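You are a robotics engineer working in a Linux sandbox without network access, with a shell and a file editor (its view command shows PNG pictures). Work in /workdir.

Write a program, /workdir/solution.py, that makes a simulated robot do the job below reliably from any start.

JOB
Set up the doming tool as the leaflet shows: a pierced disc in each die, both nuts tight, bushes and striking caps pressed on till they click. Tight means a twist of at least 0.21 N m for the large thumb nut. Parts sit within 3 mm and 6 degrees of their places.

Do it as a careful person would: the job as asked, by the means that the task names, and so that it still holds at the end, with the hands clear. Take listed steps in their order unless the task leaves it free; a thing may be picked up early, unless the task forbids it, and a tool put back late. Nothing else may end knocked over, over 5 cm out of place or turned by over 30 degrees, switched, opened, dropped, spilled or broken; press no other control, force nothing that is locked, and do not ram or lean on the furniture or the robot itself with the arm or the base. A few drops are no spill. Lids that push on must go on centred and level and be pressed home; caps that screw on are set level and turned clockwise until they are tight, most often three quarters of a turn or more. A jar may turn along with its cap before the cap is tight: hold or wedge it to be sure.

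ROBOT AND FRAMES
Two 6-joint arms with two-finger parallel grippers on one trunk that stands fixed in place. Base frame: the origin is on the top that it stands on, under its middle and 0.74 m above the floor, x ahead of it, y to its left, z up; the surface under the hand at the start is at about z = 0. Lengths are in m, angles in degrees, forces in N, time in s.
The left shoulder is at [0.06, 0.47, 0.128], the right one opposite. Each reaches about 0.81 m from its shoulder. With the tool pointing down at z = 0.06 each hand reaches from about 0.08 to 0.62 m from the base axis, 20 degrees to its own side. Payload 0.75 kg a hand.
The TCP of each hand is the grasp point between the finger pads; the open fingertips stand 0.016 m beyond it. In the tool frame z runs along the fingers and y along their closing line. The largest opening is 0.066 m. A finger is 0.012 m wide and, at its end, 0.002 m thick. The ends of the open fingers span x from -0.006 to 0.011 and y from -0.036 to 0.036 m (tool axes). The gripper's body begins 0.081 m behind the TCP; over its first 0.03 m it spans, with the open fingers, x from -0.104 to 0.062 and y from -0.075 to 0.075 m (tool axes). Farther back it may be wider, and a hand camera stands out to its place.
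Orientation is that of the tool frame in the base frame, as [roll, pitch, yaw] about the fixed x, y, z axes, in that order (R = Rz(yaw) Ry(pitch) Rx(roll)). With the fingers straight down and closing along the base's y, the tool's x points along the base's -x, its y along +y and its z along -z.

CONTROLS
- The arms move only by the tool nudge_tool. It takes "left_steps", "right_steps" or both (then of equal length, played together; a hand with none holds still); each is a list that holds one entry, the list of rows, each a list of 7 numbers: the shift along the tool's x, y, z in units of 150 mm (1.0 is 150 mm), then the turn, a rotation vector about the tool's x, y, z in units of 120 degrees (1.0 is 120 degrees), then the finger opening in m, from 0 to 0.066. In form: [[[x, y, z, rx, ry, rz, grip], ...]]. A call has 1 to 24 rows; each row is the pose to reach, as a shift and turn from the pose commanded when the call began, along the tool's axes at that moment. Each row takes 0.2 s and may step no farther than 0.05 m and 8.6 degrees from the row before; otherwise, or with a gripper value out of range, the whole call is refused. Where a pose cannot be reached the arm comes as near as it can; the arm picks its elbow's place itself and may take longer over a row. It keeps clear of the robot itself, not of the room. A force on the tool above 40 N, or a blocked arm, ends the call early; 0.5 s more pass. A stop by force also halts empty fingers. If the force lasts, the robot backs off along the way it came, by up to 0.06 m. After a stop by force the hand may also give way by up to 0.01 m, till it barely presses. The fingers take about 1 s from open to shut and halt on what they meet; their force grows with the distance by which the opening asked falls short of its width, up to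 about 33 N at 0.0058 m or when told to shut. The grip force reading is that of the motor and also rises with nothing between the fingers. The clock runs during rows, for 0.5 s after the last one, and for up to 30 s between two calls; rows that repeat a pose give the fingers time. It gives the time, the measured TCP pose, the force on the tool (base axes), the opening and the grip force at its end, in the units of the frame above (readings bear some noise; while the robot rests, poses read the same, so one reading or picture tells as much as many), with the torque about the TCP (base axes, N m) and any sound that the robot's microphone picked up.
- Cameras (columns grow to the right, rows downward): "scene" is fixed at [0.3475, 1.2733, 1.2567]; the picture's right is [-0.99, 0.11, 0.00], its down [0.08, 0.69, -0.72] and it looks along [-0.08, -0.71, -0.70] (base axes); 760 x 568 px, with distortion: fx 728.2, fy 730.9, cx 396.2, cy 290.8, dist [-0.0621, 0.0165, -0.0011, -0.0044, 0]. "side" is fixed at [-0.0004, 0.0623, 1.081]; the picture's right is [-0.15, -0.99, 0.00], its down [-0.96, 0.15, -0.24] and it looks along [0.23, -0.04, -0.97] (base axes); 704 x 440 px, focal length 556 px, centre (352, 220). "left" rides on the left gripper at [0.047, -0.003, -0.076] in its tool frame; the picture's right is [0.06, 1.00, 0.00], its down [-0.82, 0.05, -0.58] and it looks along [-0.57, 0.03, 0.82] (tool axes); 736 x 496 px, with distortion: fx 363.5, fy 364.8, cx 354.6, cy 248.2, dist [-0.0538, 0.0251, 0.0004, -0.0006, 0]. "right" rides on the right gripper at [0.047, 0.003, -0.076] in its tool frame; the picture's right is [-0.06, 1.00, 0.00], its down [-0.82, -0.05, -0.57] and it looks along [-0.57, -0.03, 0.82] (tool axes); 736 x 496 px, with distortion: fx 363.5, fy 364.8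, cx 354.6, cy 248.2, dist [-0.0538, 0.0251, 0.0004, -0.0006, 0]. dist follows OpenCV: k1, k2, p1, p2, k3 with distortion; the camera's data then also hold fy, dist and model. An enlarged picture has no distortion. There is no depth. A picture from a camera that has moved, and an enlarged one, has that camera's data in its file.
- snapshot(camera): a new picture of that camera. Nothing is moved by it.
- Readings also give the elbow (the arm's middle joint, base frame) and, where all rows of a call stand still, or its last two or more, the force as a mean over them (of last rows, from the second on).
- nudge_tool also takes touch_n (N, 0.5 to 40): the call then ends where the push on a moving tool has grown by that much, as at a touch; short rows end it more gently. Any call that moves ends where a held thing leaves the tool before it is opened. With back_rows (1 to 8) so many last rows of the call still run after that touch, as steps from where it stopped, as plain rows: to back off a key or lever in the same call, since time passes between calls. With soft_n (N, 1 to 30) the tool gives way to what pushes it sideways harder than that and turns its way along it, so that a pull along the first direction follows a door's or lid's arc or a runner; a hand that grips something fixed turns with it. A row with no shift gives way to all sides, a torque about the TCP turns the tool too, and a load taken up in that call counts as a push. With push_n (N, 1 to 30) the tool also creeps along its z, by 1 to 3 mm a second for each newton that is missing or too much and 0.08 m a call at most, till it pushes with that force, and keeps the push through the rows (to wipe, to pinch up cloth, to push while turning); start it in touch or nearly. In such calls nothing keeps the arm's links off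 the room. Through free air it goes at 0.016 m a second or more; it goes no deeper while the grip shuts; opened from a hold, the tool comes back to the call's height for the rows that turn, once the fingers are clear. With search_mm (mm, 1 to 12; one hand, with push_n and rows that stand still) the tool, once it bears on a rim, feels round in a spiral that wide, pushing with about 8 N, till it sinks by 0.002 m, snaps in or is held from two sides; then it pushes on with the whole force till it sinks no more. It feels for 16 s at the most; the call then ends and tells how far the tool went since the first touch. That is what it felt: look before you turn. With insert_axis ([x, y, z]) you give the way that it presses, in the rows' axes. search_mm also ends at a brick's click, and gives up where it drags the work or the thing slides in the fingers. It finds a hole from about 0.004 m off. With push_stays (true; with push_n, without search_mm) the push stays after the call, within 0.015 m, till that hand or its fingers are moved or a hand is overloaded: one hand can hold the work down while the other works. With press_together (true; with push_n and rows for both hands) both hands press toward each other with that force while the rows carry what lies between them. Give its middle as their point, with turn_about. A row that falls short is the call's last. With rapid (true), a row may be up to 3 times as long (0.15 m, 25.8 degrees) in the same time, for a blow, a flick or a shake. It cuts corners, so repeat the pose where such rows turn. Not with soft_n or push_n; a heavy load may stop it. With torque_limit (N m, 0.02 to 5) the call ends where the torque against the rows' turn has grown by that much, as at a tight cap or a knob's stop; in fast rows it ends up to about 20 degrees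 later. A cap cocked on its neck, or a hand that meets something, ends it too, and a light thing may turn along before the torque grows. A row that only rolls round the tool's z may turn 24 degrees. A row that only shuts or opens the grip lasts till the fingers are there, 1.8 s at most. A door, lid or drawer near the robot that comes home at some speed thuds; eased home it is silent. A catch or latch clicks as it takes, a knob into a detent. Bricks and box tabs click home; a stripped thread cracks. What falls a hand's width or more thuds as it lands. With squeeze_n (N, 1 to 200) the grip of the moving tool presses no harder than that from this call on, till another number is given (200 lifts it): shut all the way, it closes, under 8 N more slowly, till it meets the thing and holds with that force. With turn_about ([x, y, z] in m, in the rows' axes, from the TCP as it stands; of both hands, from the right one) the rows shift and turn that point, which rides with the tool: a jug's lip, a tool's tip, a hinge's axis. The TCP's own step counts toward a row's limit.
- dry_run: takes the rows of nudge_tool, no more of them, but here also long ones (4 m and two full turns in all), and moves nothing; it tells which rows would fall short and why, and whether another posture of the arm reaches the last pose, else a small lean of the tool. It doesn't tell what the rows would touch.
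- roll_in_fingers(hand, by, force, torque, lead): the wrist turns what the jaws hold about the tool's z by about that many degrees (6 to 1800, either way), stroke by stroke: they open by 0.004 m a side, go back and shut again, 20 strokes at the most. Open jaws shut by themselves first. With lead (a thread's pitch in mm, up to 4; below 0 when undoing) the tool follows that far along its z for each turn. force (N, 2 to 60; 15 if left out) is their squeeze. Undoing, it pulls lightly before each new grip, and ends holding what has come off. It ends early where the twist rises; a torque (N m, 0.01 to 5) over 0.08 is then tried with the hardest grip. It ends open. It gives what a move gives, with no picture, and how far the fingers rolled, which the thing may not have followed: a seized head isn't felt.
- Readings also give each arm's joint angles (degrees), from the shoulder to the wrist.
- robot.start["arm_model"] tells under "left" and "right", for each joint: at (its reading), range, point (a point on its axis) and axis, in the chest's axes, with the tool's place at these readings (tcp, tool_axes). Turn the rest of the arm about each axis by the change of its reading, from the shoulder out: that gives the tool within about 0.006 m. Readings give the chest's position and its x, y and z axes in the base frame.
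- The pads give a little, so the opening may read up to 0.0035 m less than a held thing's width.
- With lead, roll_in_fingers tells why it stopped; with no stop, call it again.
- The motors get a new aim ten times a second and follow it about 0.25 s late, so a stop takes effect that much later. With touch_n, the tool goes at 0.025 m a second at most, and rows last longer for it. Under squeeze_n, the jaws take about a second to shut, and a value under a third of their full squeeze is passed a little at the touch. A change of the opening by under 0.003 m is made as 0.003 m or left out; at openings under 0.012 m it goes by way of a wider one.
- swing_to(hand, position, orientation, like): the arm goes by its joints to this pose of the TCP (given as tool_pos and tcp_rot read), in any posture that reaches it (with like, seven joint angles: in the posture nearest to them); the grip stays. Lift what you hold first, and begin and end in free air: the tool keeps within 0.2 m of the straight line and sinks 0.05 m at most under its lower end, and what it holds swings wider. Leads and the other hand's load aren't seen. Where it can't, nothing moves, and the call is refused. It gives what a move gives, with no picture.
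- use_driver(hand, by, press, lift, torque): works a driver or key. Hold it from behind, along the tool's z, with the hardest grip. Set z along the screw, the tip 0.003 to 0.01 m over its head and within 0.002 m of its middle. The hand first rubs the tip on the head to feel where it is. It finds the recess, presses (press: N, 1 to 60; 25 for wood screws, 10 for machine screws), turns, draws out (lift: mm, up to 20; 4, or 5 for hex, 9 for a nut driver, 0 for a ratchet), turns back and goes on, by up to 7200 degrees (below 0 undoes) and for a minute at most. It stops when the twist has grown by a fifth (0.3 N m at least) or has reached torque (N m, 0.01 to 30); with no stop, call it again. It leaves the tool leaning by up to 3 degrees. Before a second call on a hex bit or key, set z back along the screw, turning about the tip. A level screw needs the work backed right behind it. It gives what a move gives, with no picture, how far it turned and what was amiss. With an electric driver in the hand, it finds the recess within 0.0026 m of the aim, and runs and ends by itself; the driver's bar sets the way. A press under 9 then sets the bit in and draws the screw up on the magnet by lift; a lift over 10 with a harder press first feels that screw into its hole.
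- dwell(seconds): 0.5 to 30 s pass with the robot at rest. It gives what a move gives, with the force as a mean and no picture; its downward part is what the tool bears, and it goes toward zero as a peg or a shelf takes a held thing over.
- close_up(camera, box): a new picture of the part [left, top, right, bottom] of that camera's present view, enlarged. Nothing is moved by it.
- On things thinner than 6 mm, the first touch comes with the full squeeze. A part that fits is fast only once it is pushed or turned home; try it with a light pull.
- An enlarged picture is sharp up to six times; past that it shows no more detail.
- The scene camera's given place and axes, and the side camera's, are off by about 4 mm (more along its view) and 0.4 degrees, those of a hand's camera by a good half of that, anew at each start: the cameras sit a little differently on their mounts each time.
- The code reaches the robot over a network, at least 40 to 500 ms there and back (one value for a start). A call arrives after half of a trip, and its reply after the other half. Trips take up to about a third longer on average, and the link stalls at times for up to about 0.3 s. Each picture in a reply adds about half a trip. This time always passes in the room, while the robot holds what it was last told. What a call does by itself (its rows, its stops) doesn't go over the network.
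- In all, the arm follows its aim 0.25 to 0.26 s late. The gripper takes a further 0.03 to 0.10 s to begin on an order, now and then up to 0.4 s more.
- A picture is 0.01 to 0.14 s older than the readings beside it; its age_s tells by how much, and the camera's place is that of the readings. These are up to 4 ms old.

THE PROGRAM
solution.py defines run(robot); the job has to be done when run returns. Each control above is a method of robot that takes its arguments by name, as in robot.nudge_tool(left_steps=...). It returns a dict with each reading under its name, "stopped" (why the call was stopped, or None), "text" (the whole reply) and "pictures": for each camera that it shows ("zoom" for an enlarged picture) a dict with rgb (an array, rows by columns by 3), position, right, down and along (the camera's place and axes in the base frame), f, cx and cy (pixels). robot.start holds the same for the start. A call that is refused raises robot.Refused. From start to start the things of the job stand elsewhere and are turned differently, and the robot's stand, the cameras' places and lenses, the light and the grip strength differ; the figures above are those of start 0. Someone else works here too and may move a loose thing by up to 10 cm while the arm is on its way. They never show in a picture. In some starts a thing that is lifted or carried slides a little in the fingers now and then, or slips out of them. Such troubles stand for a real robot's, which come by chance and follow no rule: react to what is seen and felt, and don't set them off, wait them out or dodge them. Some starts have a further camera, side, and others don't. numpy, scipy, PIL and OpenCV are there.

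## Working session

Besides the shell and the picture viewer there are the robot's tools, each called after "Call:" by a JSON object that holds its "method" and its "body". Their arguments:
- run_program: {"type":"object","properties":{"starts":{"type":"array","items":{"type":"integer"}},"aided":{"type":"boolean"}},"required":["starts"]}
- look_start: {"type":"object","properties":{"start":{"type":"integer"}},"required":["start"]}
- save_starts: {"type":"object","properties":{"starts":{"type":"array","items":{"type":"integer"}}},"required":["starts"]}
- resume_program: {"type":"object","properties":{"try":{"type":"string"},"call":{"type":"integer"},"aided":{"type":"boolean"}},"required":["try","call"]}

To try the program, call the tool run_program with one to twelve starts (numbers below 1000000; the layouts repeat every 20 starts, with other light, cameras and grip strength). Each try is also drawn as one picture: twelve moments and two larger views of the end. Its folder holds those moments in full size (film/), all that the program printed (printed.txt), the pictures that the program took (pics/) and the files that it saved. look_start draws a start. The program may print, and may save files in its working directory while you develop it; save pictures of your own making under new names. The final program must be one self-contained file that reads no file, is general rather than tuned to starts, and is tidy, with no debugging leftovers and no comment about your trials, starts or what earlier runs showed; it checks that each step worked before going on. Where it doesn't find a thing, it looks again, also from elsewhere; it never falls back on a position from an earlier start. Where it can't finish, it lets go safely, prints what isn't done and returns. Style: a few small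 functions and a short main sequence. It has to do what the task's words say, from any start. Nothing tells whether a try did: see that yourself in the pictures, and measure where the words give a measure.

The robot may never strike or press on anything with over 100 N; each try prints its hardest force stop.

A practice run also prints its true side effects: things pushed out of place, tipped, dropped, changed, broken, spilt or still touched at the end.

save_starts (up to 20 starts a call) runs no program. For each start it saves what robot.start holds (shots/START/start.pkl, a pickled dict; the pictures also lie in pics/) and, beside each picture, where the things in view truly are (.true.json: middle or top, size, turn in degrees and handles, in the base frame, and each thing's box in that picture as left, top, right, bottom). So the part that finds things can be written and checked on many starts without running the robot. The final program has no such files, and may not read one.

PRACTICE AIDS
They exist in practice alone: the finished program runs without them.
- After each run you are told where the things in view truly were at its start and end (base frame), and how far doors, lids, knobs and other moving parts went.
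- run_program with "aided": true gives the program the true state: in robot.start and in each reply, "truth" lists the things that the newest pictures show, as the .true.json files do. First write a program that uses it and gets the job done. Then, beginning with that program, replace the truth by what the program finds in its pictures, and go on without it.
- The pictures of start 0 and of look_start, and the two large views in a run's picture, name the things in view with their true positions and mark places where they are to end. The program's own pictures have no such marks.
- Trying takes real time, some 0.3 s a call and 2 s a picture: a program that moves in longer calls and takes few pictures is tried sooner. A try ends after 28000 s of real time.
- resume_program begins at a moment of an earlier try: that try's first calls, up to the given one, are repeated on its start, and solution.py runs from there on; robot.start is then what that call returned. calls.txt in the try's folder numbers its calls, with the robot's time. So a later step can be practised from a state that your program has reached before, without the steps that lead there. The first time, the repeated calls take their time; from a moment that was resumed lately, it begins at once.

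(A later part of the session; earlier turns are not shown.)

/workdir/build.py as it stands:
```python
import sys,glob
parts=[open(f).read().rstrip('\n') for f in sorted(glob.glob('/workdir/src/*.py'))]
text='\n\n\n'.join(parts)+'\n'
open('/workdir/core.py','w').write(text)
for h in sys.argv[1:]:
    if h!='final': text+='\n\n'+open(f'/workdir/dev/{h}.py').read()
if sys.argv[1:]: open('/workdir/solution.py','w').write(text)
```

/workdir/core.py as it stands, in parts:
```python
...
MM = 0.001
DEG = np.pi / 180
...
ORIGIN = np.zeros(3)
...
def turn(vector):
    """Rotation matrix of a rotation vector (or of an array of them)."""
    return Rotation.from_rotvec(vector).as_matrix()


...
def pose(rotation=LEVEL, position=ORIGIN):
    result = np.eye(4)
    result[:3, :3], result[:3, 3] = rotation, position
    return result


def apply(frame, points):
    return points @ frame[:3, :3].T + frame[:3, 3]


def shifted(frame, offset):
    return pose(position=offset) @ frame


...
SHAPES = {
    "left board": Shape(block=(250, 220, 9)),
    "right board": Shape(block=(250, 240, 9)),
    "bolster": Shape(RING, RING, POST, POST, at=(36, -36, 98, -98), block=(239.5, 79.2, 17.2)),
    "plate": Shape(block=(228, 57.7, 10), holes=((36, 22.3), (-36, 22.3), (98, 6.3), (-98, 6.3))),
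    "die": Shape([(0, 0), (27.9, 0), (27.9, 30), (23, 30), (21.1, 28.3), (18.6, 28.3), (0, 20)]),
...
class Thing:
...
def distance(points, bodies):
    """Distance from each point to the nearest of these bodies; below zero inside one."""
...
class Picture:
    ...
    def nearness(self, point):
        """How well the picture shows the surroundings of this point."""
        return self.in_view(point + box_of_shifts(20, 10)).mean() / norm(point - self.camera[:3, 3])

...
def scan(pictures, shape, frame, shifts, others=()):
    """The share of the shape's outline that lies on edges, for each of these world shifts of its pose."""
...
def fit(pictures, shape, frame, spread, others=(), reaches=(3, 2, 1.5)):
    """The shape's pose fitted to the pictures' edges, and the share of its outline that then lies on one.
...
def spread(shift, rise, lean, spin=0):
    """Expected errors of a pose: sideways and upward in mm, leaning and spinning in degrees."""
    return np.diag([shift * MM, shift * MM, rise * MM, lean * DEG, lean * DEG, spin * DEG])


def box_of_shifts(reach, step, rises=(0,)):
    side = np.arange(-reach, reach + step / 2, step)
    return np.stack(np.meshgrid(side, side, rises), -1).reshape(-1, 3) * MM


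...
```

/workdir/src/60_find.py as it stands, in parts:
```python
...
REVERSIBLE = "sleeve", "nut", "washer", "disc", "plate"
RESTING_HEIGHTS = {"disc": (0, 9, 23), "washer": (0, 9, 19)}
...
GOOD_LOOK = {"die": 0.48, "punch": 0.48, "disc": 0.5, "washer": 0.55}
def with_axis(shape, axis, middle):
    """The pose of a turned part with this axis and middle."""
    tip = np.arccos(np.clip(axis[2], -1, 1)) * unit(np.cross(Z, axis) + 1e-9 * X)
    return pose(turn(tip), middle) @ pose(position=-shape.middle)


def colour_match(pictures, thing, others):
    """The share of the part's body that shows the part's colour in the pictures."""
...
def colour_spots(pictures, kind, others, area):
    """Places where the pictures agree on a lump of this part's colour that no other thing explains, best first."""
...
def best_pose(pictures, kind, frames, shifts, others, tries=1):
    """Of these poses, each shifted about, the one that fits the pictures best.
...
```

```bash
cd /workdir && cat src/50_calibrate.py src/60_find.py dev/survey.py devlib.py t4.py
```

```text
# ---------------------------------------------------------------- calibration

# Ranges of log brightness, log(R/G) and log(B/G), each relative to the table's.
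COLOURS = {
    "left board": [(-0.7, 2), (0.18, 0.5), (-0.42, -0.04)],
    "bolster": [(-1.3, 0.5), (-0.02, 0.18), (0.07, 0.4)],
    "plate": [(-1.3, 2), (-0.2, 0.04), (0.12, 0.5)],
    "die": [(-0.6, 2), (0.03, 0.2), (0.02, 0.22)],
    "disc": [(-0.6, 2), (0.05, 0.28), (-0.1, 0.2)],
    "sleeve": [(-3, 2), (0.74, 3), (-0.4, 0.3)],
    "nut": [(-1.2, 2), (0.03, 0.5), (-1.3, -0.3)],
    "bush": [(-1.5, 2), (0.42, 0.85), (-0.8, -0.24)],
    "cap": [(-1.2, 2), (0.03, 0.46), (-3, -0.42)],
}
COLOURS["right board"] = COLOURS["left board"]
COLOURS["washer"] = COLOURS["punch"] = COLOURS["die"]
FINGERTIP = np.array([4, 0, 16]) * MM
MOUNT_SPREAD = np.repeat([4 * MM, 0.25 * DEG], 3)
OFFSET_SPREAD = np.array([0.3, 1, 1, 4, 3, 4]) * DEG
FLAT_SPREAD = np.array([20 * MM, 20 * MM, 0.2 * MM, 0.05 * DEG, 0.05 * DEG, 8 * DEG])


def likeness(picture, colours, name):
    """How well pixel values of this picture fit a named colour, from 0 to 1."""
    values = (colours - picture.arm.table_colour) / np.float32([1, 2.5, 2])
    low, high = np.float32(COLOURS[name]).T
    inside = np.minimum(values - low, high - values) / np.float32([0.2, 0.05, 0.05])
    return np.clip(inside.min(-1) + 0.5, 0, 1)


def table_grid(x_range, y_range, z, step):
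    return np.stack(np.meshgrid(np.arange(*x_range, step), np.arange(*y_range, step), z, indexing="ij"), -1).squeeze()


def learn_table_colour(arm, pictures):
    """The table is the greenest large thing in view; all colours are judged against it."""
    grid, colours = table_grid((0.1, 0.44), (-0.6, 0.6), 0, 0.005), []
    for picture in pictures:
        pixels = picture.pixels(apply(inv(picture.camera), grid))
        colours.append(sample(picture.image, pixels)[sample(picture.clear, pixels) > 0])
    colours = np.vstack(colours)
    arm.table_colour = np.median(colours[abs(colours[:, 1] - np.percentile(colours[:, 1], 22)) < 0.1], axis=0)


def mosaic(pictures, points, name, hidden=()):
    """The share of the pictures that show this colour at these points, and how many pictures show them at all."""
    total = count = 0
    for picture in pictures:
        pixels = picture.pixels(apply(inv(picture.camera), points))
        clear = sample(picture.without(hidden), pixels)
        total = total + clear * likeness(picture, sample(picture.image, pixels), name)
        count = count + clear
    return total / np.maximum(count, 1), count


def find_slab(pictures, kind, y_range, headings, z=0.0):
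    """Roughly where a large oblong thing lies, by its colour."""
    step, (length, width, height) = 0.004, SHAPES[kind].block[1] * [2, 2, 1]
    grid = table_grid((0.04, 0.56), (y_range[0] - 0.16, y_range[1] + 0.16), z + height, step)
    share, count = mosaic(pictures, grid, kind)
    evidence = ((share - 0.4) * (count > 0)).astype(np.float32)
    a, b = np.mgrid[-38:39, -38:39] * step
    best = []
    for heading in headings:
        along, across = a * np.cos(heading) + b * np.sin(heading), b * np.cos(heading) - a * np.sin(heading)
        beyond = np.maximum(abs(along) - length / 2, abs(across) - width / 2)
        score = cv2.filter2D(evidence, -1, np.float32(2 * (beyond < 0) - 1 * (beyond < 0.016)))[30:-30, 40:-40]
        spot = np.unravel_index(score.argmax(), score.shape)
        best.append((score[spot], heading, *grid[30:-30, 40:-40][spot][:2]))
    _, heading, x, y = max(best)
    return Thing(kind, pose(turn(heading * Z), [x, y, z]))


def calibrate_mount(arm, pictures):
    """Find where the hand camera truly sits, from the outline of its open fingers."""
    picture, opening = pictures[0], np.mean([each.opening for each in pictures])
    lines = [line for finger in both_fingers(FINGER_EDGE, opening) for line in zip(finger, finger[1:])]
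    points, tangents, _ = Shape(lines=lines).edges
    blend = np.log(sum(np.exp(each.image[..., 0]) for each in pictures))
    dark = cv2.GaussianBlur(np.float32(blend < np.median(blend[picture.clear > 0]) - 0.55), (0, 0), 2)
    picture.clear[:] = 1
    for image, reaches in (dark, (40, 24, 12, 6)), (blend, (3, 2, 1.5)):
        x, _ = refine([(picture, points, tangents)], lambda x: [inv(nudged(arm.mount, x * MOUNT_SPREAD))],
                      6, reaches, {picture: image})
        arm.mount = nudged(arm.mount, x * MOUNT_SPREAD)
    for each in pictures:
        each.place_camera()
        each.mask_fingers()


def calibrate_joints(pictures, landmarks, reaches, images=None):
    """Fit the joint offsets, the cameras' turn about the fingertips and the landmarks to all pictures at once."""
    arms = list(dict.fromkeys(picture.arm for picture in pictures))
    before = [(arm.offset, arm.mount) for arm in arms], [thing.frame for thing in landmarks]
    sights = [(picture, *picture.outline(thing.shape, thing.frame, set(landmarks) - {thing}), thing)
              for picture in pictures for thing in landmarks]
    sights = [sight for sight in sights if len(sight[1]) > 15]

    def place(x):
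        for arm, (offset, mount), change in zip(arms, before[0], x[:9 * len(arms)].reshape(-1, 9)):
            arm.offset = offset + change[:6] * OFFSET_SPREAD
            arm.mount = pose(turn(change[6:] * 0.1 * DEG), FINGERTIP) @ shifted(mount, -FINGERTIP)
        for thing, frame, change in zip(landmarks, before[1], x[9 * len(arms):].reshape(-1, 6)):
            thing.frame = nudged(frame, change * FLAT_SPREAD)
        for picture in pictures:
            picture.place_camera()
        return [inv(sight[0].camera) @ sight[3].frame for sight in sights]

    x, fits = refine([sight[:3] for sight in sights], place, 9 * len(arms) + 6 * len(landmarks), reaches, images)
    place(x)
    return np.concatenate(fits).mean()


def calibrate_arm(arm, pictures):
    """Calibrate one arm on the parts board before it and on the bolster, and return these two."""
    learn_table_colour(arm, pictures)
    calibrate_mount(arm, pictures)
    board = find_slab(pictures, arm.side + " board", np.sort(arm.sign * np.array([0.08, 0.48])),
                      np.arange(-12, 13, 3) * DEG)
    woods = {}
    for picture in pictures:
        wood = cv2.morphologyEx(likeness(picture, picture.image, board.kind), cv2.MORPH_CLOSE, np.ones((31, 31)))
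        woods[picture] = cv2.GaussianBlur(cv2.morphologyEx(wood, cv2.MORPH_OPEN, np.ones((9, 9))), (0, 0), 2)
    for reaches in (40, 30), (20, 12, 8):
        calibrate_joints(pictures, [board], reaches, woods)
    calibrate_joints(pictures, [board], (6, 4, 3))
    beside = board.frame[1, 3] - arm.sign * 0.275
    bolster = find_slab(pictures, "bolster", (beside - 0.09, beside + 0.09), np.arange(0, 180, 4) * DEG)
    for reaches in (10, 6), (4, 3):
        calibrate_joints(pictures, [board, bolster], reaches)
    return board, bolster


def join_arms(arms, landmarks, pictures):
    """Swing each arm, with what it has found, about its shoulder till both agree on the bolster's place."""
    (_, left), (_, right) = landmarks
    levers = [np.cross(Z, bolster.middle - arm.shoulder)[:2] for arm, (_, bolster) in zip(arms, landmarks)]
    swings = np.linalg.solve(np.array(levers).T * [1, -1], (right.middle - left.middle)[:2])
    for arm, things, swing in zip(arms, landmarks, swings):
        arm.offset = arm.offset + swing * np.eye(6)[0]
        for thing in things:
            thing.frame = pose(turn(swing * Z), arm.shoulder) @ shifted(thing.frame, -arm.shoulder)
    for picture in pictures:
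        picture.place_camera()
# ---------------------------------------------------------------- finding parts

REVERSIBLE = "sleeve", "nut", "washer", "disc", "plate"
RESTING_HEIGHTS = {"disc": (0, 9, 23), "washer": (0, 9, 19)}
LOOKALIKES = ("bolster", "die", "punch", "disc", "washer"), ("cap", "nut"), ("sleeve",), ("bush",)
GOOD_LOOK = {"die": 0.48, "punch": 0.48, "disc": 0.5, "washer": 0.55}


def with_axis(shape, axis, middle):
    """The pose of a turned part with this axis and middle."""
    tip = np.arccos(np.clip(axis[2], -1, 1)) * unit(np.cross(Z, axis) + 1e-9 * X)
    return pose(turn(tip), middle) @ pose(position=-shape.middle)


def colour_match(pictures, thing, others):
    """The share of the part's body that shows the part's colour in the pictures."""
    points, total, count = apply(thing.frame, thing.shape.flesh), 0, 3
    for picture in pictures:
        seen = points[picture.in_view(points, others)]
        pixels = picture.pixels(apply(inv(picture.camera), seen))
        total += likeness(picture, sample(picture.image, pixels), thing.kind).sum() if len(seen) else 0
        count += len(seen)
    return total / count


def colour_spots(pictures, kind, others, area):
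    """Places where the pictures agree on a lump of this part's colour that no other thing explains, best first."""
    shape, step = SHAPES[kind], 0.004
    grid = table_grid(*area, np.arange(0.003, 0.02 + max(shape.height, shape.radius), 0.006), step)
    alike = [other for other in others if any(other.kind in family and kind in family for family in LOOKALIKES)]
    share, count = mosaic(pictures, grid.reshape(len(grid), -1, 3), kind, alike)
    share = (share * np.minimum(count / 2.5, 1)).reshape(grid.shape[:3])
    width = shape.radius / step
    lump = gaussian_filter(share, (0.6 * width, 0.6 * width, 0.6), mode="nearest")
    lump -= 0.8 * gaussian_filter(share, (1.6 * width, 1.6 * width, 0.6), mode="nearest")
    peaks = (lump == maximum_filter(lump, (int(1.5 * width) | 1,) * 2 + (30,))) & (lump > 0.06)
    return grid[peaks][np.argsort(-lump[peaks])]


def best_pose(pictures, kind, frames, shifts, others, tries=1):
    """Of these poses, each shifted about, the one that fits the pictures best.

    The part's `score` is 1 or more where edges and colour surely bear it out."""
    shape, scored, parts = SHAPES[kind], [], []
    for frame in frames:
        scores = scan(pictures, shape, frame, shifts, others)
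        scored.append((scores.max(), shifted(frame, shifts[scores.argmax()])))
    for _, frame in sorted(scored, key=lambda pair: -pair[0])[:tries]:
        for reaches in (4, 3), (2, 1.5):
            frame, sharp = fit(pictures, shape, frame, spread(3, 2, 5), others, reaches)
        part = Thing(kind, frame)
        edges = (sharp + scan(pictures, shape, frame, ORIGIN[None], others)[0]) / 2
        part.score = edges / GOOD_LOOK.get(kind, 0.6) * min(1, 0.3 + colour_match(pictures, part, others) / 0.6)
        parts.append(part)
    return best(parts)


def best(parts):
    return max(parts, key=lambda part: part.score)


def tipped(shape, axis, middle, tilts):
    """Poses about this middle with the axis tipped to all sides by these angles, some 20 degrees apart."""
    base = with_axis(shape, axis, middle)[:3, :3]
    return [with_axis(shape, base @ turn(around * Z) @ turn(tilt * DEG * Y) @ Z, middle) for tilt in tilts
            for around in np.linspace(0, 2 * np.pi, round(1 + 16 * np.sin(tilt * DEG)), endpoint=False)]


def polish(pictures, part, others):
    """The part's pose, after trying whether it truly leans a little otherwise."""
    frames = tipped(part.shape, part.frame[:3, 2], part.middle, (18,))
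    other = best_pose(pictures, part.kind, frames, box_of_shifts(3, 1.5, (-2, 0, 2)), others, 3)
    return other if other.score > part.score + 0.02 else part


def find_parts(pictures, kind, wanted, others, area):
    """Up to `wanted` parts of this kind that are not among the others."""
    shape, parts, sure = SHAPES[kind], [], []
    spots = colour_spots(pictures, kind, others, area)[:wanted + 4]
    views = [sorted(pictures, key=lambda picture: -picture.nearness(spot))[:4] for spot in spots]
    for spot, near in zip(spots, views):
        frames = [pose(position=[*spot[:2], z * MM]) for z in RESTING_HEIGHTS.get(kind, (0, 9))]
        parts.append(best_pose(near, kind, frames, box_of_shifts(12, 2), others))
        if parts[-1].score > 0.9:
            parts[-1] = polish(near, parts[-1], others)
    for index, (spot, near) in enumerate(zip(spots, views)):
        sure = apart([part for part in parts if part.score > 1])
        if len(sure) < wanted and all(norm(part.middle - spot) > 1.2 * shape.radius for part in sure):
            frames = tipped(shape, Z, spot, range(40, 101 if kind in REVERSIBLE else 181, 23))
            frames = [shifted(frame, (0.003 - Thing(kind, frame).lowest) * Z) for frame in frames]
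            lying = best_pose(near[:3], kind, frames, box_of_shifts(12, 3, (-3, 1, 5)), others, 4)
            parts[index] = best([parts[index], polish(near, lying, others) if lying.score > 0.7 else lying])
    find_parts.trials = list(zip(parts, spots))
    return apart([part for part in sorted(parts, key=lambda part: -part.score) if part.score > 0.8])[:wanted]


def apart(parts):
    """These parts without those that overlap an earlier one."""
    kept = []
    for part in parts:
        if all(norm(part.middle - other.middle) > 1.5 * part.shape.radius for other in kept):
            kept.append(part)
    return kept
import pickle, time, os
VIEWS = [(0.20, 0.00, 0.23, 0, -10), (0.31, 0.11, 0.23, -90, -8), (0.38, 0.0, 0.24, -165, -10), (0.29, -0.14, 0.21, -88, -5),
         (0.21, -0.17, 0.21, 5, -10), (0.32, -0.13, 0.22, 75, -8)]
def board_y(p,sign):
    g=np.stack(np.meshgrid(np.arange(0.2,0.44,0.004),sign*np.arange(-0.03,0.6,0.004),[0.009],indexing='ij'),-1)[:,:,0]
    uv=p.pixels(apply(inv(p.camera),g)); c=sample(p.image,uv); ok=sample(p.clear,uv)>0
    a0=np.percentile(c[ok][:,1],20); b0=np.median(c[ok&(abs(c[...,1]-a0)<0.08)][:,2])
    a,b=(c[...,1]-a0)/2.5,(c[...,2]-b0)/2
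    wood=ok&(a>0.18)&(a<0.65)&(b>-0.5)&(b<0)
    s=np.convolve((wood*1.0-0.5*(ok&~wood)).sum(0),np.ones(56),'same'); k=np.flatnonzero((abs(g[0,:,1])>0.1)&(abs(g[0,:,1])<0.46))
    return g[0,k[s[k].argmax()],1]
def run(robot):
    LOG=[]; t0=time.time()
    arms=[Arm(robot,'left'),Arm(robot,'right')]
    def park(a): a.move(pose(hand_axes(0),[0.28,0.55*a.sign,0.22]))
    def pic(a,tag):
        t=time.time(); p=robot.snapshot(camera=a.side)['pictures'][a.side]
        LOG.append(dict(tag=tag,side=a.side,pic=p,opening=a.opening,joints=a.joints,t=a.reply['t'],dt=time.time()-t))
        return p
    park(arms[0])
    for a in arms[::-1]:
        a.move(pose(hand_axes(0),[0.30,0.23 if a.sign>0 else -0.32,0.27]))
        y0=board_y(Picture(a,pic(a,'v')),a.sign); print(a.side,'%.3f'%y0,end=' ')
        for k,(x,y,z,h,p) in enumerate(VIEWS):
            G=pose(hand_axes(h*DEG*a.sign,p*DEG),[x,y0+y*a.sign,z])
            for _ in range(12):
                if a.margin(G)>0: break
                G=shifted(G,0.01*unit((a.shoulder-G[:3,3])*[1,1,0]))
            else: print('noreach',k)
            ok=a.move(G)
            LOG.append(dict(tag='err',side=a.side,q=a.joints,e=a.joints-a.inverse(G),ok=ok))
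            pic(a,'v%d'%k)
        if a.sign<0: park(a)
    print('real %.0f'%(time.time()-t0),time.strftime('%X'),os.getpid(),os.cpu_count())
    pickle.dump((dict(robot.start),LOG),open('log.pkl','wb'))
from core import *
import pickle,glob,time,truth
from sheet import sheet
np.set_printoptions(precision=2,suppress=True,linewidth=200)
class Fake: pass
def load(s,run='009'):
    f=sorted(glob.glob(f'/workdir/runs/{run}_start{s}/log.pkl'))[-1]
    st,L=pickle.load(open(f,'rb')); r=Fake(); r.start=st
    arms={k:Arm(r,k) for k in('left','right')}; P={k:[] for k in arms}
    for l in L:
        if 'pic' in l and l['tag']!='f':
            a=arms[l['side']]; a.opening=l['opening']; p=Picture(a,l['pic']); p.rgb=l['pic']['rgb']; P[a.side].append(p)
    return arms,P
def dots(o,uv,scale=1,col=(0,255,0)):
    for u,v in (uv+.5)*scale-.5: cv2.circle(o,(int(u*16),int(v*16)),13,col,-1,cv2.LINE_AA,4)
def draw(p,things,scale=1,gamma=0.7,mask=True):
    o=(255*(p.rgb/255.)**gamma).astype(np.uint8)
    if mask: o[p.clear==0,2]=140
    o=cv2.resize(o,None,fx=scale,fy=scale,interpolation=cv2.INTER_CUBIC)
    for t in things:
        P,_=p.outline(t.shape,t.frame,[u for u in things if u is not t])
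        if len(P): dots(o,p.pixels(apply(inv(p.camera)@t.frame,P)),scale)
    return o
KIND={'cup die':'die','pierced disc':'disc','post sleeve':'sleeve','thick washer':'washer','large thumb nut':'nut','guide bush':'bush','doming punch':'punch','striking cap':'cap','guide plate':'plate','die bolster':'bolster'}
def calibrated(s,run='00[89]'):
    import os
    arms,P=load(s,run); f=f'/workdir/v/cal{s}.pkl'; al=P['left']+P['right']
    if not os.path.exists(f):
        B=[calibrate_arm(a,P[k]) for k,a in arms.items()]; join_arms(list(arms.values()),B,al)
        T=[B[0][0],B[1][0],B[0][1]]; q=calibrate_joints(al,T,(4,3,2)); print('cal',s,q)
        pickle.dump(([(a.offset,a.mount,a.table_colour) for a in arms.values()],[(t.kind,t.frame) for t in T]),open(f,'wb'))
    A,T=pickle.load(open(f,'rb'))
    for a,v in zip(arms.values(),A): a.offset,a.mount,a.table_colour=v
    for p in al: p.mask_fingers(); p.place_camera()
    return arms,al,[Thing(*t) for t in T]
def crop(p,t,others=(),half=0.045,size=300):
    c=apply(inv(p.camera),t.middle); u,v=p.pixels(c); k=size/(2*half*p.focal[0]/c[2])
    o=cv2.warpAffine((255*(p.rgb/255.)**.7).astype(np.uint8),np.array([[k,0,size/2-k*u],[0,k,size/2-k*v]]),(size,size),flags=cv2.INTER_CUBIC)
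    P,_=p.outline(t.shape,t.frame,others)
    if len(P): dots(o,(p.pixels(apply(inv(p.camera)@t.frame,P))-[u,v])*k+size/2)
    return o
def tiles(O,cols,out='/workdir/v/a.png'):
    O=list(O)
    while len(O)%cols: O.append(np.zeros_like(O[0]))
    cv2.imwrite(out,np.vstack([np.hstack(O[i:i+cols]) for i in range(0,len(O),cols)])[...,::-1])
from devlib import *
import sys
for s in map(int,sys.argv[1:]):
    arms,al,T=calibrated(s); tr=truth.things(s); off=T[2].frame[:3,3]-np.array([t for t in tr if t['name']=='die bolster'][0]['centre']); off[2]=0
    t0=time.time(); pl=find_slab(al,'plate',(-0.6,-0.2),np.arange(0,180,4)*DEG,0.021)
    for r in (8,5),(3,2): pl.frame,q=fit(al,pl.shape,pl.frame,spread(4,2,1,3),reaches=r)
    K=T+[pl]+[Thing('holder',T[1].frame@pose(position=np.array([88,y,9])*MM)) for y in (0,85)]; area=(0.12,T[0].frame[0,3]+0.15),(T[1].frame[1,3]-0.17,T[0].frame[1,3]+0.15); line='%d plate %.2f'%(s,q)
    for k in 'sleeve','bush','cap','nut','die','punch','disc','washer':
        F=find_parts(al,k,2,K,area); K+=F; sc=[t[0].score for t in find_parts.trials if all(norm(t[0].middle-f.middle)>.015 for f in F)]
        line+=' | %s %s/%s'%(k[:3],','.join('%.2f'%f.score for f in F),'%.2f'%max(sc) if sc else '')
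        for t in tr:
            if KIND[t['name']]==k:
                d=[norm(f.middle-off-t['centre'])/MM for f in F]
                if not d or min(d)>6: line+=' MISS%s'%t['centre']; continue
                f=F[np.argmin(d)]; tl=np.arccos(abs(f.frame[2,2]) if k in REVERSIBLE else f.frame[2,2])/DEG
                if abs(tl-t['tilt'])>5: line+=' TILT %.0f/%d'%(tl,t['tilt'])
    print(line,'%.0fs'%(time.time()-t0),flush=True)
    if len(sys.argv)==2: sheet([draw(p,K,mask=False) for p in al],'v/a.png',4,480)
```

```bash
cd /workdir && ls; ls runs | tail -30; ls start0/pics shots | head -40; cat truth.py sheet.py t5.py
```

```text
__pycache__
build.py
core.py
core0.py
dev
devlib.py
kin.py
old
ortho.py
pics
runs
sheet.py
shots
solution.py
src
start0
t0.py
t1.py
t2.py
t3.py
t4.py
t5.py
truth.py
v
xlib.py
002_start0
003_start0
004_start0
005_start10
006_start0
007_start0
008_start0
008_start10
008_start5
009_start1
009_start11
009_start12
009_start13
009_start14
009_start2
009_start3
009_start4
009_start6
009_start7
009_start8
009_start9
shots:
0
1
10
11
12
13
14
15
16
17
18
19
2
3
4
5
6
7
8
9

start0/pics:
000_left.json
000_left.png
000_right.json
000_right.png
000_scene.json
000_scene.png
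000_side.json
000_side.png
import json,glob,pickle
def things(s):
    out=[]
    for f in glob.glob(f'/workdir/shots/{s}/pics/000_*.true.json'):
        d=json.load(open(f))
        for t in d['things']:
            if not any(o['name']==t['name'] and o['centre']==t['centre'] for o in out): out.append(t)
    return sorted(out,key=lambda t:(t['name'],t['centre'][1]))
if __name__=='__main__':
    for s in range(20):
        st=pickle.load(open(f'shots/{s}/start.pkl','rb'))
        print('==',s,list(st['pictures']),st['pictures']['scene']['position'],st['pictures'].get('side',{}).get('position'), 'sh',st['arm_model']['left']['point'][1])
        L={}
        for t in things(s):
            L.setdefault(t['name'],[]).append('(%d,%d,%d%s%s)'%(*[round(1000*c) for c in t['centre']],' y%d'%t['yaw'] if t['name'] in('die bolster','guide plate') or t['tilt'] else '',' T%d'%t['tilt'] if t['tilt'] else ''))
        print('  '+'; '.join(k.split()[-1]+''.join(v) for k,v in L.items()))
import sys,pickle,numpy as np,cv2
from PIL import Image
def sheet(imgs,out,cols=3,w=600,labels=None):
    T=[]
    for k,i in enumerate(imgs):
        i=np.ascontiguousarray(i); h=int(w*496/736)
        s=min(w/i.shape[1],h/i.shape[0])
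        j=cv2.resize(i,(int(i.shape[1]*s),int(i.shape[0]*s)),interpolation=cv2.INTER_AREA if s<1 else cv2.INTER_CUBIC)
        t=np.zeros((h,w,3),np.uint8); t[:j.shape[0],:j.shape[1]]=j
        if labels: cv2.putText(t,str(labels[k]),(5,18),0,0.55,(255,255,0),1,cv2.LINE_AA)
        T.append(t)
    while len(T)%cols: T.append(np.zeros_like(T[0]))
    Image.fromarray(np.vstack([np.hstack(T[i:i+cols]) for i in range(0,len(T),cols)])).save(out)
if __name__=='__main__':
    L=pickle.load(open(sys.argv[1]+'/log.pkl','rb'))
    sel=[l for l in L if l['tag'] in sys.argv[2].split(',')]
    sheet([l['pic']['rgb'] for l in sel],'/workdir/v/a.png',cols=int(sys.argv[3]) if len(sys.argv)>3 else 3,w=int(sys.argv[4]) if len(sys.argv)>4 else 600,labels=[l['tag'] for l in sel])
from devlib import *
import sys
O=[]
for a in sys.argv[1:]:
    s,k=a.split(':'); s=int(s); arms,al,T=calibrated(s); tr=truth.things(s)
    K=T+[Thing('holder',T[1].frame@pose(position=np.array([88,y,9])*MM)) for y in (0,85)]; area=(0.12,T[0].frame[0,3]+0.15),(T[1].frame[1,3]-0.17,T[0].frame[1,3]+0.15)
    print(k,'truth',[(t['centre'],t['tilt']) for t in tr if KIND[t['name']]==k])
    F=find_parts(al,k,2,K,area)
    for p,spot in find_parts.trials: print('  %.2f'%p.score,spot/MM,p.middle/MM,'%.0f'%(np.arccos(p.frame[2,2])/DEG))
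    O+=[crop(p,F[-1],K) for p in sorted(al,key=lambda p:-p.nearness(F[-1].middle))[:5]]
tiles(O,5)
```

View /workdir/start0/pics/000_side.png

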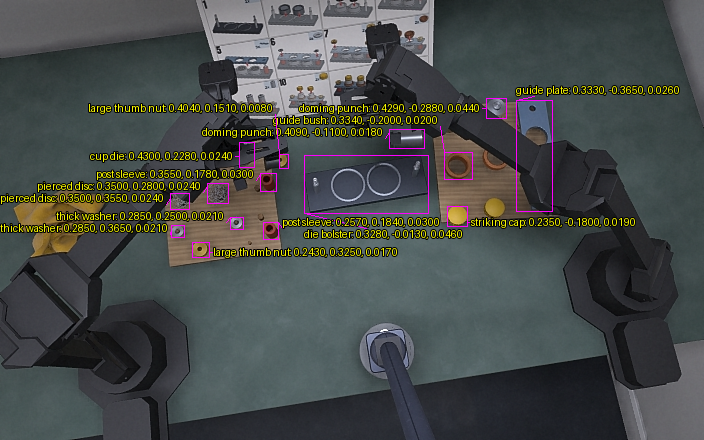

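View /workdir/start0/pics/000_scene.png

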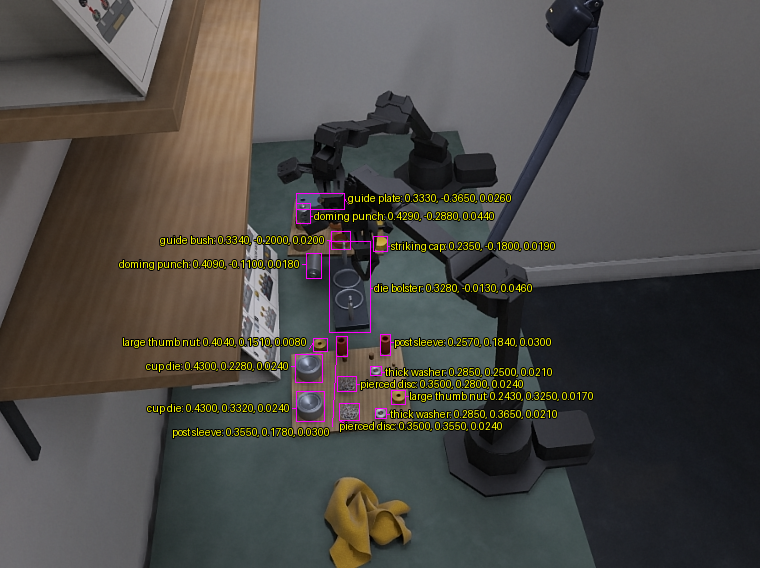

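```bash
cd /workdir && python3 truth.py | grep -v '^==' | cat -n | sed 's/  */ /g'; cat shots/0/pics/000_scene.true.json | head -c 1500; ls runs/009_start1 runs/009_start1/*|head -60
```

```text
 1	 die(430,228,24)(430,332,24); bolster(328,-13,46 y-89); punch(429,-288,44)(409,-110,18 y175 T90); bush(334,-200,20); plate(333,-365,26 y-5); nut(404,151,8)(243,325,17); disc(350,280,24)(350,355,24); sleeve(355,178,30)(257,184,30); cap(235,-180,19); washer(285,250,21)(285,365,21)
 2	 die(415,80,24)(430,232,24); bolster(322,-90,46 y-94); punch(433,-370,44)(433,-285,44); bush(314,-251,20); plate(345,-455,26 y0); nut(236,181,17)(243,225,17); disc(350,180,24)(350,255,24); sleeve(193,31,11 y-179 T90)(232,273,30); cap(219,-251,16 y-40 T23); washer(285,150,21)(285,265,21)
 3	 die(436,110,24)(423,229,24); bolster(274,-98,46 y40); punch(424,-368,44)(431,-284,44); bush(344,-276,20); plate(330,-446,26 y-5); nut(226,106,17)(237,211,17); disc(346,172,24)(342,247,24); sleeve(308,87,30)(281,186,30); cap(259,-269,19); washer(283,138,21)(276,253,21)
 4	 die(381,111,24)(379,201,24); bolster(239,-123,46 y-161); punch(383,-420,44)(383,-335,44); bush(250,-291,18 y51 T20); plate(295,-505,26 y0); nut(185,132,17)(190,175,17); disc(297,131,24)(297,206,24); sleeve(336,-16,11 y-179 T90)(179,25,30); cap(164,-345,17 y-147 T27); washer(233,100,21)(232,215,21)
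 5	 die(422,73,24)(434,207,24); bolster(282,-135,46 y-166); punch(408,-385,44)(440,-242,18 y-1 T90); bush(327,-314,20); plate(345,-505,26 y0); nut(224,41,17)(271,171,17); disc(345,129,24)(349,204,24); sleeve(356,43,30)(220,115,30); cap(260,-335,19); washer(278,103,21)(285,218,21)
 6	 die(380,278,24)(380,382,24); bolster(229,28,46 y7); punch(370,-234,44)(379,-81,35); bush(313,-160,20); plate(280,-317,26 y-1); nut(199,231,17)(221,341,17); disc(300,330,24)(300,405,24); sleeve(310,201,21)(300,252,30); cap(208,-166,19); washer(235,300,21)(235,415,21)
 7	 die(430,128,24)(427,264,24); bolster(293,-103,46 y154); punch(417,-364,44)(422,-279,44); bush(343,-266,20); plate(324,-444,26 y-3); nut(307,89,17)(272,194,17); disc(350,180,24)(350,255,24); sleeve(211,40,11 y-179 T90)(222,174,30); cap(240,-250,19); washer(285,150,21)(285,265,21)
 8	 die(435,143,24)(423,322,24); bolster(288,-39,46 y-91); punch(433,-320,44)(425,-134,18 y3 T90); bush(348,-217,20); plate(345,-405,26 y0); nut(243,275,17)(228,327,17); disc(350,230,24)(350,305,24); sleeve(298,99,20 y-36 T59)(224,223,30); cap(263,-205,19); washer(285,200,21)(285,315,21)
 9	 die(430,178,24)(437,258,24); bolster(322,-38,46 y-13); punch(433,-320,44)(432,-143,18 y-177 T90); bush(345,-185,16 y-93 T16); plate(345,-405,26 y0); nut(372,108,9 y15 T19)(224,147,17); disc(350,230,24)(350,305,24); sleeve(289,124,30)(278,275,30); cap(246,-242,19); washer(285,200,21)(285,315,21)
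 10	 die(380,278,24)(380,382,24); bolster(240,47,46 y34); punch(371,-231,44)(381,-146,44); bush(303,-107,20); plate(274,-305,26 y-7); nut(281,277,17)(204,351,17); disc(300,330,24)(300,405,24); sleeve(149,203,11 y-43 T90)(382,204,21); cap(198,-117,19); washer(235,300,21)(235,415,21)
 11	 die(421,38,24)(433,154,24); bolster(300,-140,46 y-90); punch(433,-420,44)(433,-335,44); bush(312,-349,20); plate(345,-505,26 y0); nut(243,80,17)(224,201,17); disc(350,130,24)(350,205,24); sleeve(262,29,30)(287,143,30); cap(221,-286,15 y-150 T17); washer(285,100,21)(285,215,21)
 12	 die(430,128,24)(425,283,24); bolster(270,-89,46 y-100); punch(433,-370,44)(443,-191,18 y0 T90); bush(345,-285,20); plate(345,-455,26 y0); nut(243,130,17)(235,248,17); disc(350,180,24)(350,255,24); sleeve(410,43,11 y173 T90)(288,71,30); cap(239,-307,19); washer(285,150,21)(285,265,21)
 13	 die(380,128,24)(381,207,24); bolster(233,-96,46 y-89); punch(384,-380,44)(381,-295,44); bush(303,-275,20); plate(299,-468,26 y2); nut(296,60,9 y-83 T18)(181,199,17); disc(300,180,24)(300,255,24); sleeve(199,40,21 y12 T57)(326,111,30); cap(194,-319,19); washer(235,150,21)(235,265,21)
 14	 die(431,35,24)(415,157,24); bolster(319,-143,46 y34); punch(437,-420,44)(436,-335,44); bush(348,-336,20); plate(351,-506,26 y1); nut(306,2,8)(246,153,17); disc(350,130,24)(350,205,24); sleeve(223,49,30)(420,218,30); cap(263,-338,19); washer(285,100,21)(285,215,21)
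 15	 die(366,104,21 y-107 T13)(368,234,24); bolster(231,6,46 y3); punch(369,-321,44)(383,-147,18 y-5 T90); bush(287,-231,20); plate(276,-400,26 y-4); nut(208,125,17)(270,148,17); disc(300,230,24)(300,305,24); sleeve(360,174,30)(248,250,30); cap(201,-196,19); washer(235,200,21)(235,315,21)
 16	 die(430,128,24)(430,232,24); bolster(319,-89,46 y32); punch(411,-379,44)(410,-294,44); bush(346,-301,20); plate(325,-466,26 y1); nut(243,130,17)(256,211,17); disc(350,180,24)(350,255,24); sleeve(428,34,11 y-2 T90)(353,125,30); cap(237,-298,19); washer(285,150,21)(285,265,21)
 17	 die(402,91,24)(430,205,24); bolster(325,-77,46 y-17); punch(423,-381,44)(435,-203,18 y-5 T90); bush(346,-286,20); plate(326,-455,26 y-7); nut(326,60,9 y-91 T18)(437,280,17); disc(350,180,24)(350,255,24); sleeve(247,85,30)(225,181,30); cap(290,-248,19); washer(285,150,21)(285,265,21)
 18	 die(430,78,24)(430,182,24); bolster(332,-84,46 y177); punch(417,-425,44)(409,-285,35); bush(323,-347,20); plate(336,-516,26 y5); nut(231,12,12 y77 T41)(231,232,17); disc(350,130,24)(350,205,24); sleeve(351,53,30)(243,160,30); cap(252,-308,16 y-75 T21); washer(285,100,21)(285,215,21)
 19	 die(374,126,24)(388,341,24 y114 T4); bolster(229,-81,46 y35); punch(383,-320,44)(383,-235,44); bush(295,-235,20); plate(295,-405,26 y0); nut(191,192,17)(192,244,17); disc(301,236,24)(306,311,24); sleeve(257,155,30)(250,256,30); cap(210,-235,19); washer(234,210,21)(241,324,21)
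 20	 die(430,128,24)(421,283,24); bolster(300,-48,46 y11); punch(420,-406,44)(418,-238,35); bush(344,-272,18 y24 T24); plate(324,-482,26 y-6); nut(228,94,17)(223,229,17); disc(350,180,24)(350,255,24); sleeve(330,40,11 y-177 T90)(336,115,30); cap(236,-290,19); washer(285,150,21)(285,265,21)
{"time_s": 0.0, "things": [{"name": "die bolster", "centre": [0.328, -0.013, 0.046], "size": [0.24, 0.08, 0.091], "yaw": -89.0, "tilt": 0, "foot_top_z": [0.0, 0.091], "box": [329, 241, 370, 332]}, {"name": "guide plate", "centre": [0.333, -0.365, 0.026], "size": [0.228, 0.058, 0.01], "yaw": -5.0, "tilt": 0, "foot_top_z": [0.021, 0.031], "box": [296, 193, 344, 209]}, {"name": "cup die", "centre": [0.43, 0.332, 0.024], "size": [0.056, 0.056, 0.03], "yaw": -90.0, "tilt": 0, "foot_top_z": [0.009, 0.039], "box": [296, 391, 324, 421]}, {"name": "pierced disc", "centre": [0.35, 0.355, 0.024], "size": [0.041, 0.041, 0.001], "yaw": -90.0, "tilt": 0, "foot_top_z": [0.023, 0.024], "box": [339, 403, 359, 420]}, {"name": "post sleeve", "centre": [0.355, 0.178, 0.03], "size": [0.023, 0.024, 0.042], "yaw": 39.0, "tilt": 0, "foot_top_z": [0.009, 0.051], "box": [336, 336, 347, 356]}, {"name": "thick washer", "centre": [0.285, 0.365, 0.021], "size": [0.023, 0.024, 0.004], "yaw": -90.0, "tilt": 0, "foot_top_z": [0.019, 0.023], "box": [375, 408, 386, 418]}, {"name": "doming punch", "centre": [0.409, -0.11, 0.018], "size": [0.036, 0.036, 0.07], "yaw": 175.0, "tilt": 90, "foot_top_z": [-0.004, 0.04], "box": [306, 253, 321, 278]}, {"name": "cup die", "centre": [0.43, 0.228, 0.024], "size": [0.056, 0.056, 0.03], "yaw": -90.0, "tilt": 0, "foot_top_z": [0.009, 0.039], "box": [295, 354, 322, 382]}, {"name": "pierced disc", "centre": [0.35, 0.28, 0.024], "size": [0.041, 0.041, 0.001], "yaw": -90.0, "tilruns/009_start1/calls.txt
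runs/009_start1/film.png
runs/009_start1/log.pkl
runs/009_start1/printed.txt
runs/009_start1/solution.py

runs/009_start1:
calls.txt
film
film.png
log.pkl
pics
printed.txt
solution.py

runs/009_start1/film:
00_0s.png
01_5s.png
02_12s.png
03_12s.png
04_19s.png
05_27s.png
06_32s.png
07_38s.png
08_45s.png
09_45s.png
10_54s.png
11_58s.png

runs/009_start1/pics:
000_left.json
000_left.png
000_right.json
000_right.png
000_scene.json
000_scene.png
000_side.json
000_side.png
003_right.json
003_right.png
006_right.json
006_right.png
009_right.json
009_right.png
011_right.json
011_right.png
014_right.json
014_right.png
016_right.json
016_right.png
019_right.json
019_right.png
023_left.json
023_left.png
025_left.json
025_left.png
028_left.json
028_left.png
031_left.json
031_left.png
```

```bash
cd /workdir && python3 - <<'E'
import re
s=open('src/60_find.py').read()
a=s.index('def best_pose('); 
new='''def best_pose(pictures, kind, frames, shifts, others, tries=1):
    """Of these poses, each shifted about, the one that fits the pictures best.

    The part's `score` is above 1 where edges and colour surely bear it out."""
    shape, scored, parts = SHAPES[kind], [], []
    for frame in frames:
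        scores = scan(pictures, shape, frame, shifts, others)
        scored.append((scores.max(), shifted(frame, shifts[scores.argmax()])))
    for _, frame in sorted(scored, key=lambda pair: -pair[0])[:tries]:
        for reaches in (4, 3), (2, 1.5):
            frame, sharp = fit(pictures, shape, frame, spread(3, 2, 0.5 if kind in FLAT else 5), others, reaches)
        part = Thing(kind, frame)
        edges = (sharp + scan(pictures, shape, frame, ORIGIN[None], others)[0]) / 2
        part.score = edges / GOOD_LOOK.get(kind, 0.6) * min(1, 0.3 + colour_match(pictures, part, others) / 0.6)
        parts.append(part)
    return best(parts)


def best(parts):
    return max(parts, key=lambda part: part.score)


def tipped(shape, axis, middle, tilts):
    """Poses about this middle with the axis tipped to all sides by these angles, some 20 degrees apart."""
    base = with_axis(shape, axis, middle)[:3, :3]
    return [with_axis(shape, base @ turn(around * Z) @ turn(tilt * DEG * Y) @ Z, middle) for tilt in tilts
            for around in np.linspace(0, 2 * np.pi, round(1 + 18 * np.sin(tilt * DEG)), endpoint=False)]


def polish(pictures, part, others):
    """The part's pose, after trying whether it truly leans otherwise or lies the other way round."""
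    for _ in range(3):
        axis, shifts = part.frame[:3, 2], box_of_shifts(4, 2, (-2.5, 0, 2.5, 5))
        rivals = [best_pose(pictures, part.kind, tipped(part.shape, axis, part.middle, (12, 24)), shifts, others, 3)]
        if part.kind not in REVERSIBLE:
            flipped = tipped(part.shape, -axis, part.middle, (0,))
            rivals.append(best_pose(pictures, part.kind, flipped, box_of_shifts(10, 2), others))
        if best(rivals).score < part.score + (0.2 if part.kind in FLAT else 0.03):
            break
        part = best(rivals)
    return part


def find_parts(pictures, kind, wanted, others, area):
    """Up to `wanted` parts of this kind that are not among the others."""
    shape, parts = SHAPES[kind], []
    spots = colour_spots(pictures, kind, others, area)[:wanted + 5]
    views = [sorted(pictures, key=lambda picture: -picture.nearness(spot))[:4] for spot in spots]
    for spot, near in zip(spots, views):
        frames = [pose(position=[*spot[:2], z * MM]) for z in RESTING_HEIGHTS.get(kind, (0, 9))]
        parts.append(best_pose(near, kind, frames, box_of_shifts(12, 2), others))
        if parts[-1].score > 0.9:
            parts[-1] = polish(near, parts[-1], others)
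    for index, (spot, near) in enumerate(zip(spots, views)):
        sure = apart([part for part in parts if part.score > SURE])
        if len(sure) < wanted and not any(distance(spot, part.solid) < 5 * MM for part in sure):
            frames = tipped(shape, Z, spot, (22, 45, 68, 90, 115, 150, 180)[:4 if kind in REVERSIBLE else 7])
            frames = [shifted(frame, (0.003 - Thing(kind, frame).lowest) * Z) for frame in frames]
            lying = best_pose(near[:3], kind, frames, box_of_shifts(12, 3, (-3, 1, 5)), others, 5)
            parts[index] = best([parts[index], polish(near, lying, others) if lying.score > 0.65 else lying])
    find_parts.trials = list(zip(parts, spots))
    return apart([part for part in parts if part.score > 0.85])[:wanted]


def apart(parts):
    """These parts, best first, without those that overlap a better one."""
    kept = []
    for part in sorted(parts, key=lambda part: -part.score):
        if all(distance(apply(part.frame, part.shape.flesh), other.solid).min() > 0 for other in kept):
            kept.append(part)
    return kept
'''
s=s[:a]+new
s=s.replace('RESTING_HEIGHTS =','FLAT = "disc", "washer"\nSURE = 1.15\nRESTING_HEIGHTS =')
open('src/60_find.py','w').write(s)
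E
python3 build.py; (python3 t4.py 0 1 2 3 4 5 6 7 > v/o1.txt 2>&1 & python3 t4.py 8 9 10 11 12 13 14 > v/o2.txt 2>&1; wait); cat v/o1.txt v/o2.txt
```

```text
0 plate 0.74 | sle 1.42,1.39/0.14 | bus 1.32,1.25/0.49 | cap 1.33,1.25/0.73 TILT 5/0 | nut 1.30,1.19/0.23 | die 1.68,1.62/0.56 TILT 179/0 TILT 179/0 | pun 1.41,1.39/0.68 | dis 1.29,1.24/0.69 | was 1.41,1.31/0.49 16s
1 plate 0.81 | sle 1.39,1.33/0.15 | bus 1.40,1.39/ | cap 1.42,1.39/0.89 | nut 1.25,1.24/0.16 | die 1.75,1.67/0.60 TILT 179/0 TILT 178/0 | pun 1.45,1.45/0.56 | dis 1.27,1.26/0.54 | was 1.45,1.43/0.52 15s
2 plate 0.79 | sle 1.46,1.39/0.25 | bus 1.41,1.40/ | cap 1.45,1.41/0.77 | nut 1.26,1.23/0.18 | die 1.72,1.65/0.71 TILT 178/0 TILT 178/0 | pun 1.44,1.38/0.45 | dis 1.56,1.27/1.21 MISS[0.346, 0.172, 0.024] | was 1.43,1.43/0.57 15s
3 plate 0.87 | sle 1.42,1.31/0.24 | bus 1.45,1.45/ | cap 1.41,1.31/0.82 | nut 1.26,1.24/0.30 | die 1.76,1.74/0.64 TILT 180/0 TILT 179/0 | pun 1.62,1.50/0.57 MISS[0.383, -0.335, 0.044] | dis 1.22,1.22/0.61 | was 1.34,1.32/0.45 15s
4 plate 0.75 | sle 1.44,1.36/0.17 | bus 1.38,1.38/ | cap 1.41,1.38/0.71 | nut 1.35,1.32/0.28 | die 1.70,1.68/0.50 TILT 179/0 TILT 178/0 | pun 1.49,1.46/0.53 | dis 1.32,1.29/0.60 | was 1.46,1.46/0.48 16s
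5 plate 0.80 | sle 1.42,1.37/0.30 | bus 1.42,1.30/0.18 | cap 1.46,1.44/0.71 | nut 1.30,1.16/0.28 | die 1.72,1.66/0.43 TILT 179/0 TILT 179/0 | pun 1.45,1.30/0.44 | dis 1.25,1.22/1.13 MISS[0.3, 0.33, 0.024] | was 1.36,1.08/0.82 20s
6 plate 0.79 | sle 1.30,1.27/0.38 | bus 1.40,1.40/ | cap 1.39,1.37/0.84 | nut 1.33,1.31/0.24 | die 1.72,1.66/0.65 TILT 179/0 TILT 179/0 | pun 1.46,1.42/0.62 | dis 1.21,1.15/0.63 | was 1.42,1.41/0.50 14s
7 plate 0.77 | sle 1.44,1.27/0.19 | bus 1.41,1.40/0.64 | cap 1.41,1.40/0.80 | nut 1.28,1.27/0.24 | die 1.68,1.66/0.62 TILT 179/0 TILT 180/0 | pun 1.60,1.45/0.55 TILT 179/0 | dis 1.28,1.26/0.53 | was 1.43,1.41/0.49 15s
8 plate 0.80 | sle 1.39,1.38/0.25 | bus 1.40,1.36/ | cap 1.40,1.31/0.65 | nut 1.28,1.25/0.23 | die 1.71,1.67/0.46 TILT 179/0 TILT 178/0 | pun 1.45,1.32/0.46 | dis 1.21,1.18/0.55 | was 1.44,1.41/0.71 16s
9 plate 0.83 | sle 1.30,1.22/0.19 | bus 1.38,1.35/ | cap 1.39,1.36/0.76 | nut 1.29,1.27/0.18 | die 1.74,1.72/0.61 TILT 180/0 TILT 179/0 | pun 1.46,1.42/0.57 | dis 1.18,1.17/0.57 | was 1.34,1.31/0.51 14s
10 plate 0.67 | sle 1.38,1.33/0.31 | bus 1.41,1.36/ | cap 1.35,1.30/0.80 | nut 1.33,1.25/0.19 | die 1.66,1.58/0.42 TILT 179/0 TILT 179/0 | pun 1.44,1.39/0.51 | dis 1.29,1.23/0.56 | was 1.34,1.20/0.48 13s
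11 plate 0.75 | sle 1.27,1.15/0.20 TILT 84/90 | bus 1.35,1.35/ | cap 1.42,1.40/0.85 | nut 1.26,1.21/0.27 | die 1.70,1.66/0.49 TILT 180/0 TILT 179/0 | pun 1.43,1.31/0.62 | dis 1.22,1.20/0.62 | was 1.42,1.41/0.49 15s
12 plate 0.72 | sle 1.49,1.34/0.34 | bus 1.34,1.29/ | cap 1.34,1.33/0.67 | nut 1.40,1.28/0.15 | die 1.79,1.73/0.73 TILT 179/0 TILT 179/0 | pun 1.66,1.42/0.55 TILT 180/0 | dis 1.29,1.27/0.60 | was 1.36,1.33/0.48 16s
13 plate 0.74 | sle 1.46,1.44/0.21 | bus 1.35,1.35/ | cap 1.36,1.34/0.75 | nut 1.31,1.21/0.29 TILT 10/0 | die 1.74,1.67/0.49 TILT 179/0 TILT 179/0 | pun 1.40,1.36/0.53 | dis 1.33,1.27/0.67 | was 1.45,1.44/0.46 15s
14 plate 0.69 | sle 1.45,1.28/0.16 | bus 1.34,1.34/ | cap 1.40,1.24/0.63 | nut 1.27,1.16/0.28 TILT 13/0 | die 1.74,1.61/0.48 TILT 167/13 TILT 180/0 | pun 1.60,1.38/0.52 MISS[0.369, -0.321, 0.044] | dis 1.22,1.21/0.61 | was 1.36,1.29/0.65 16s
```

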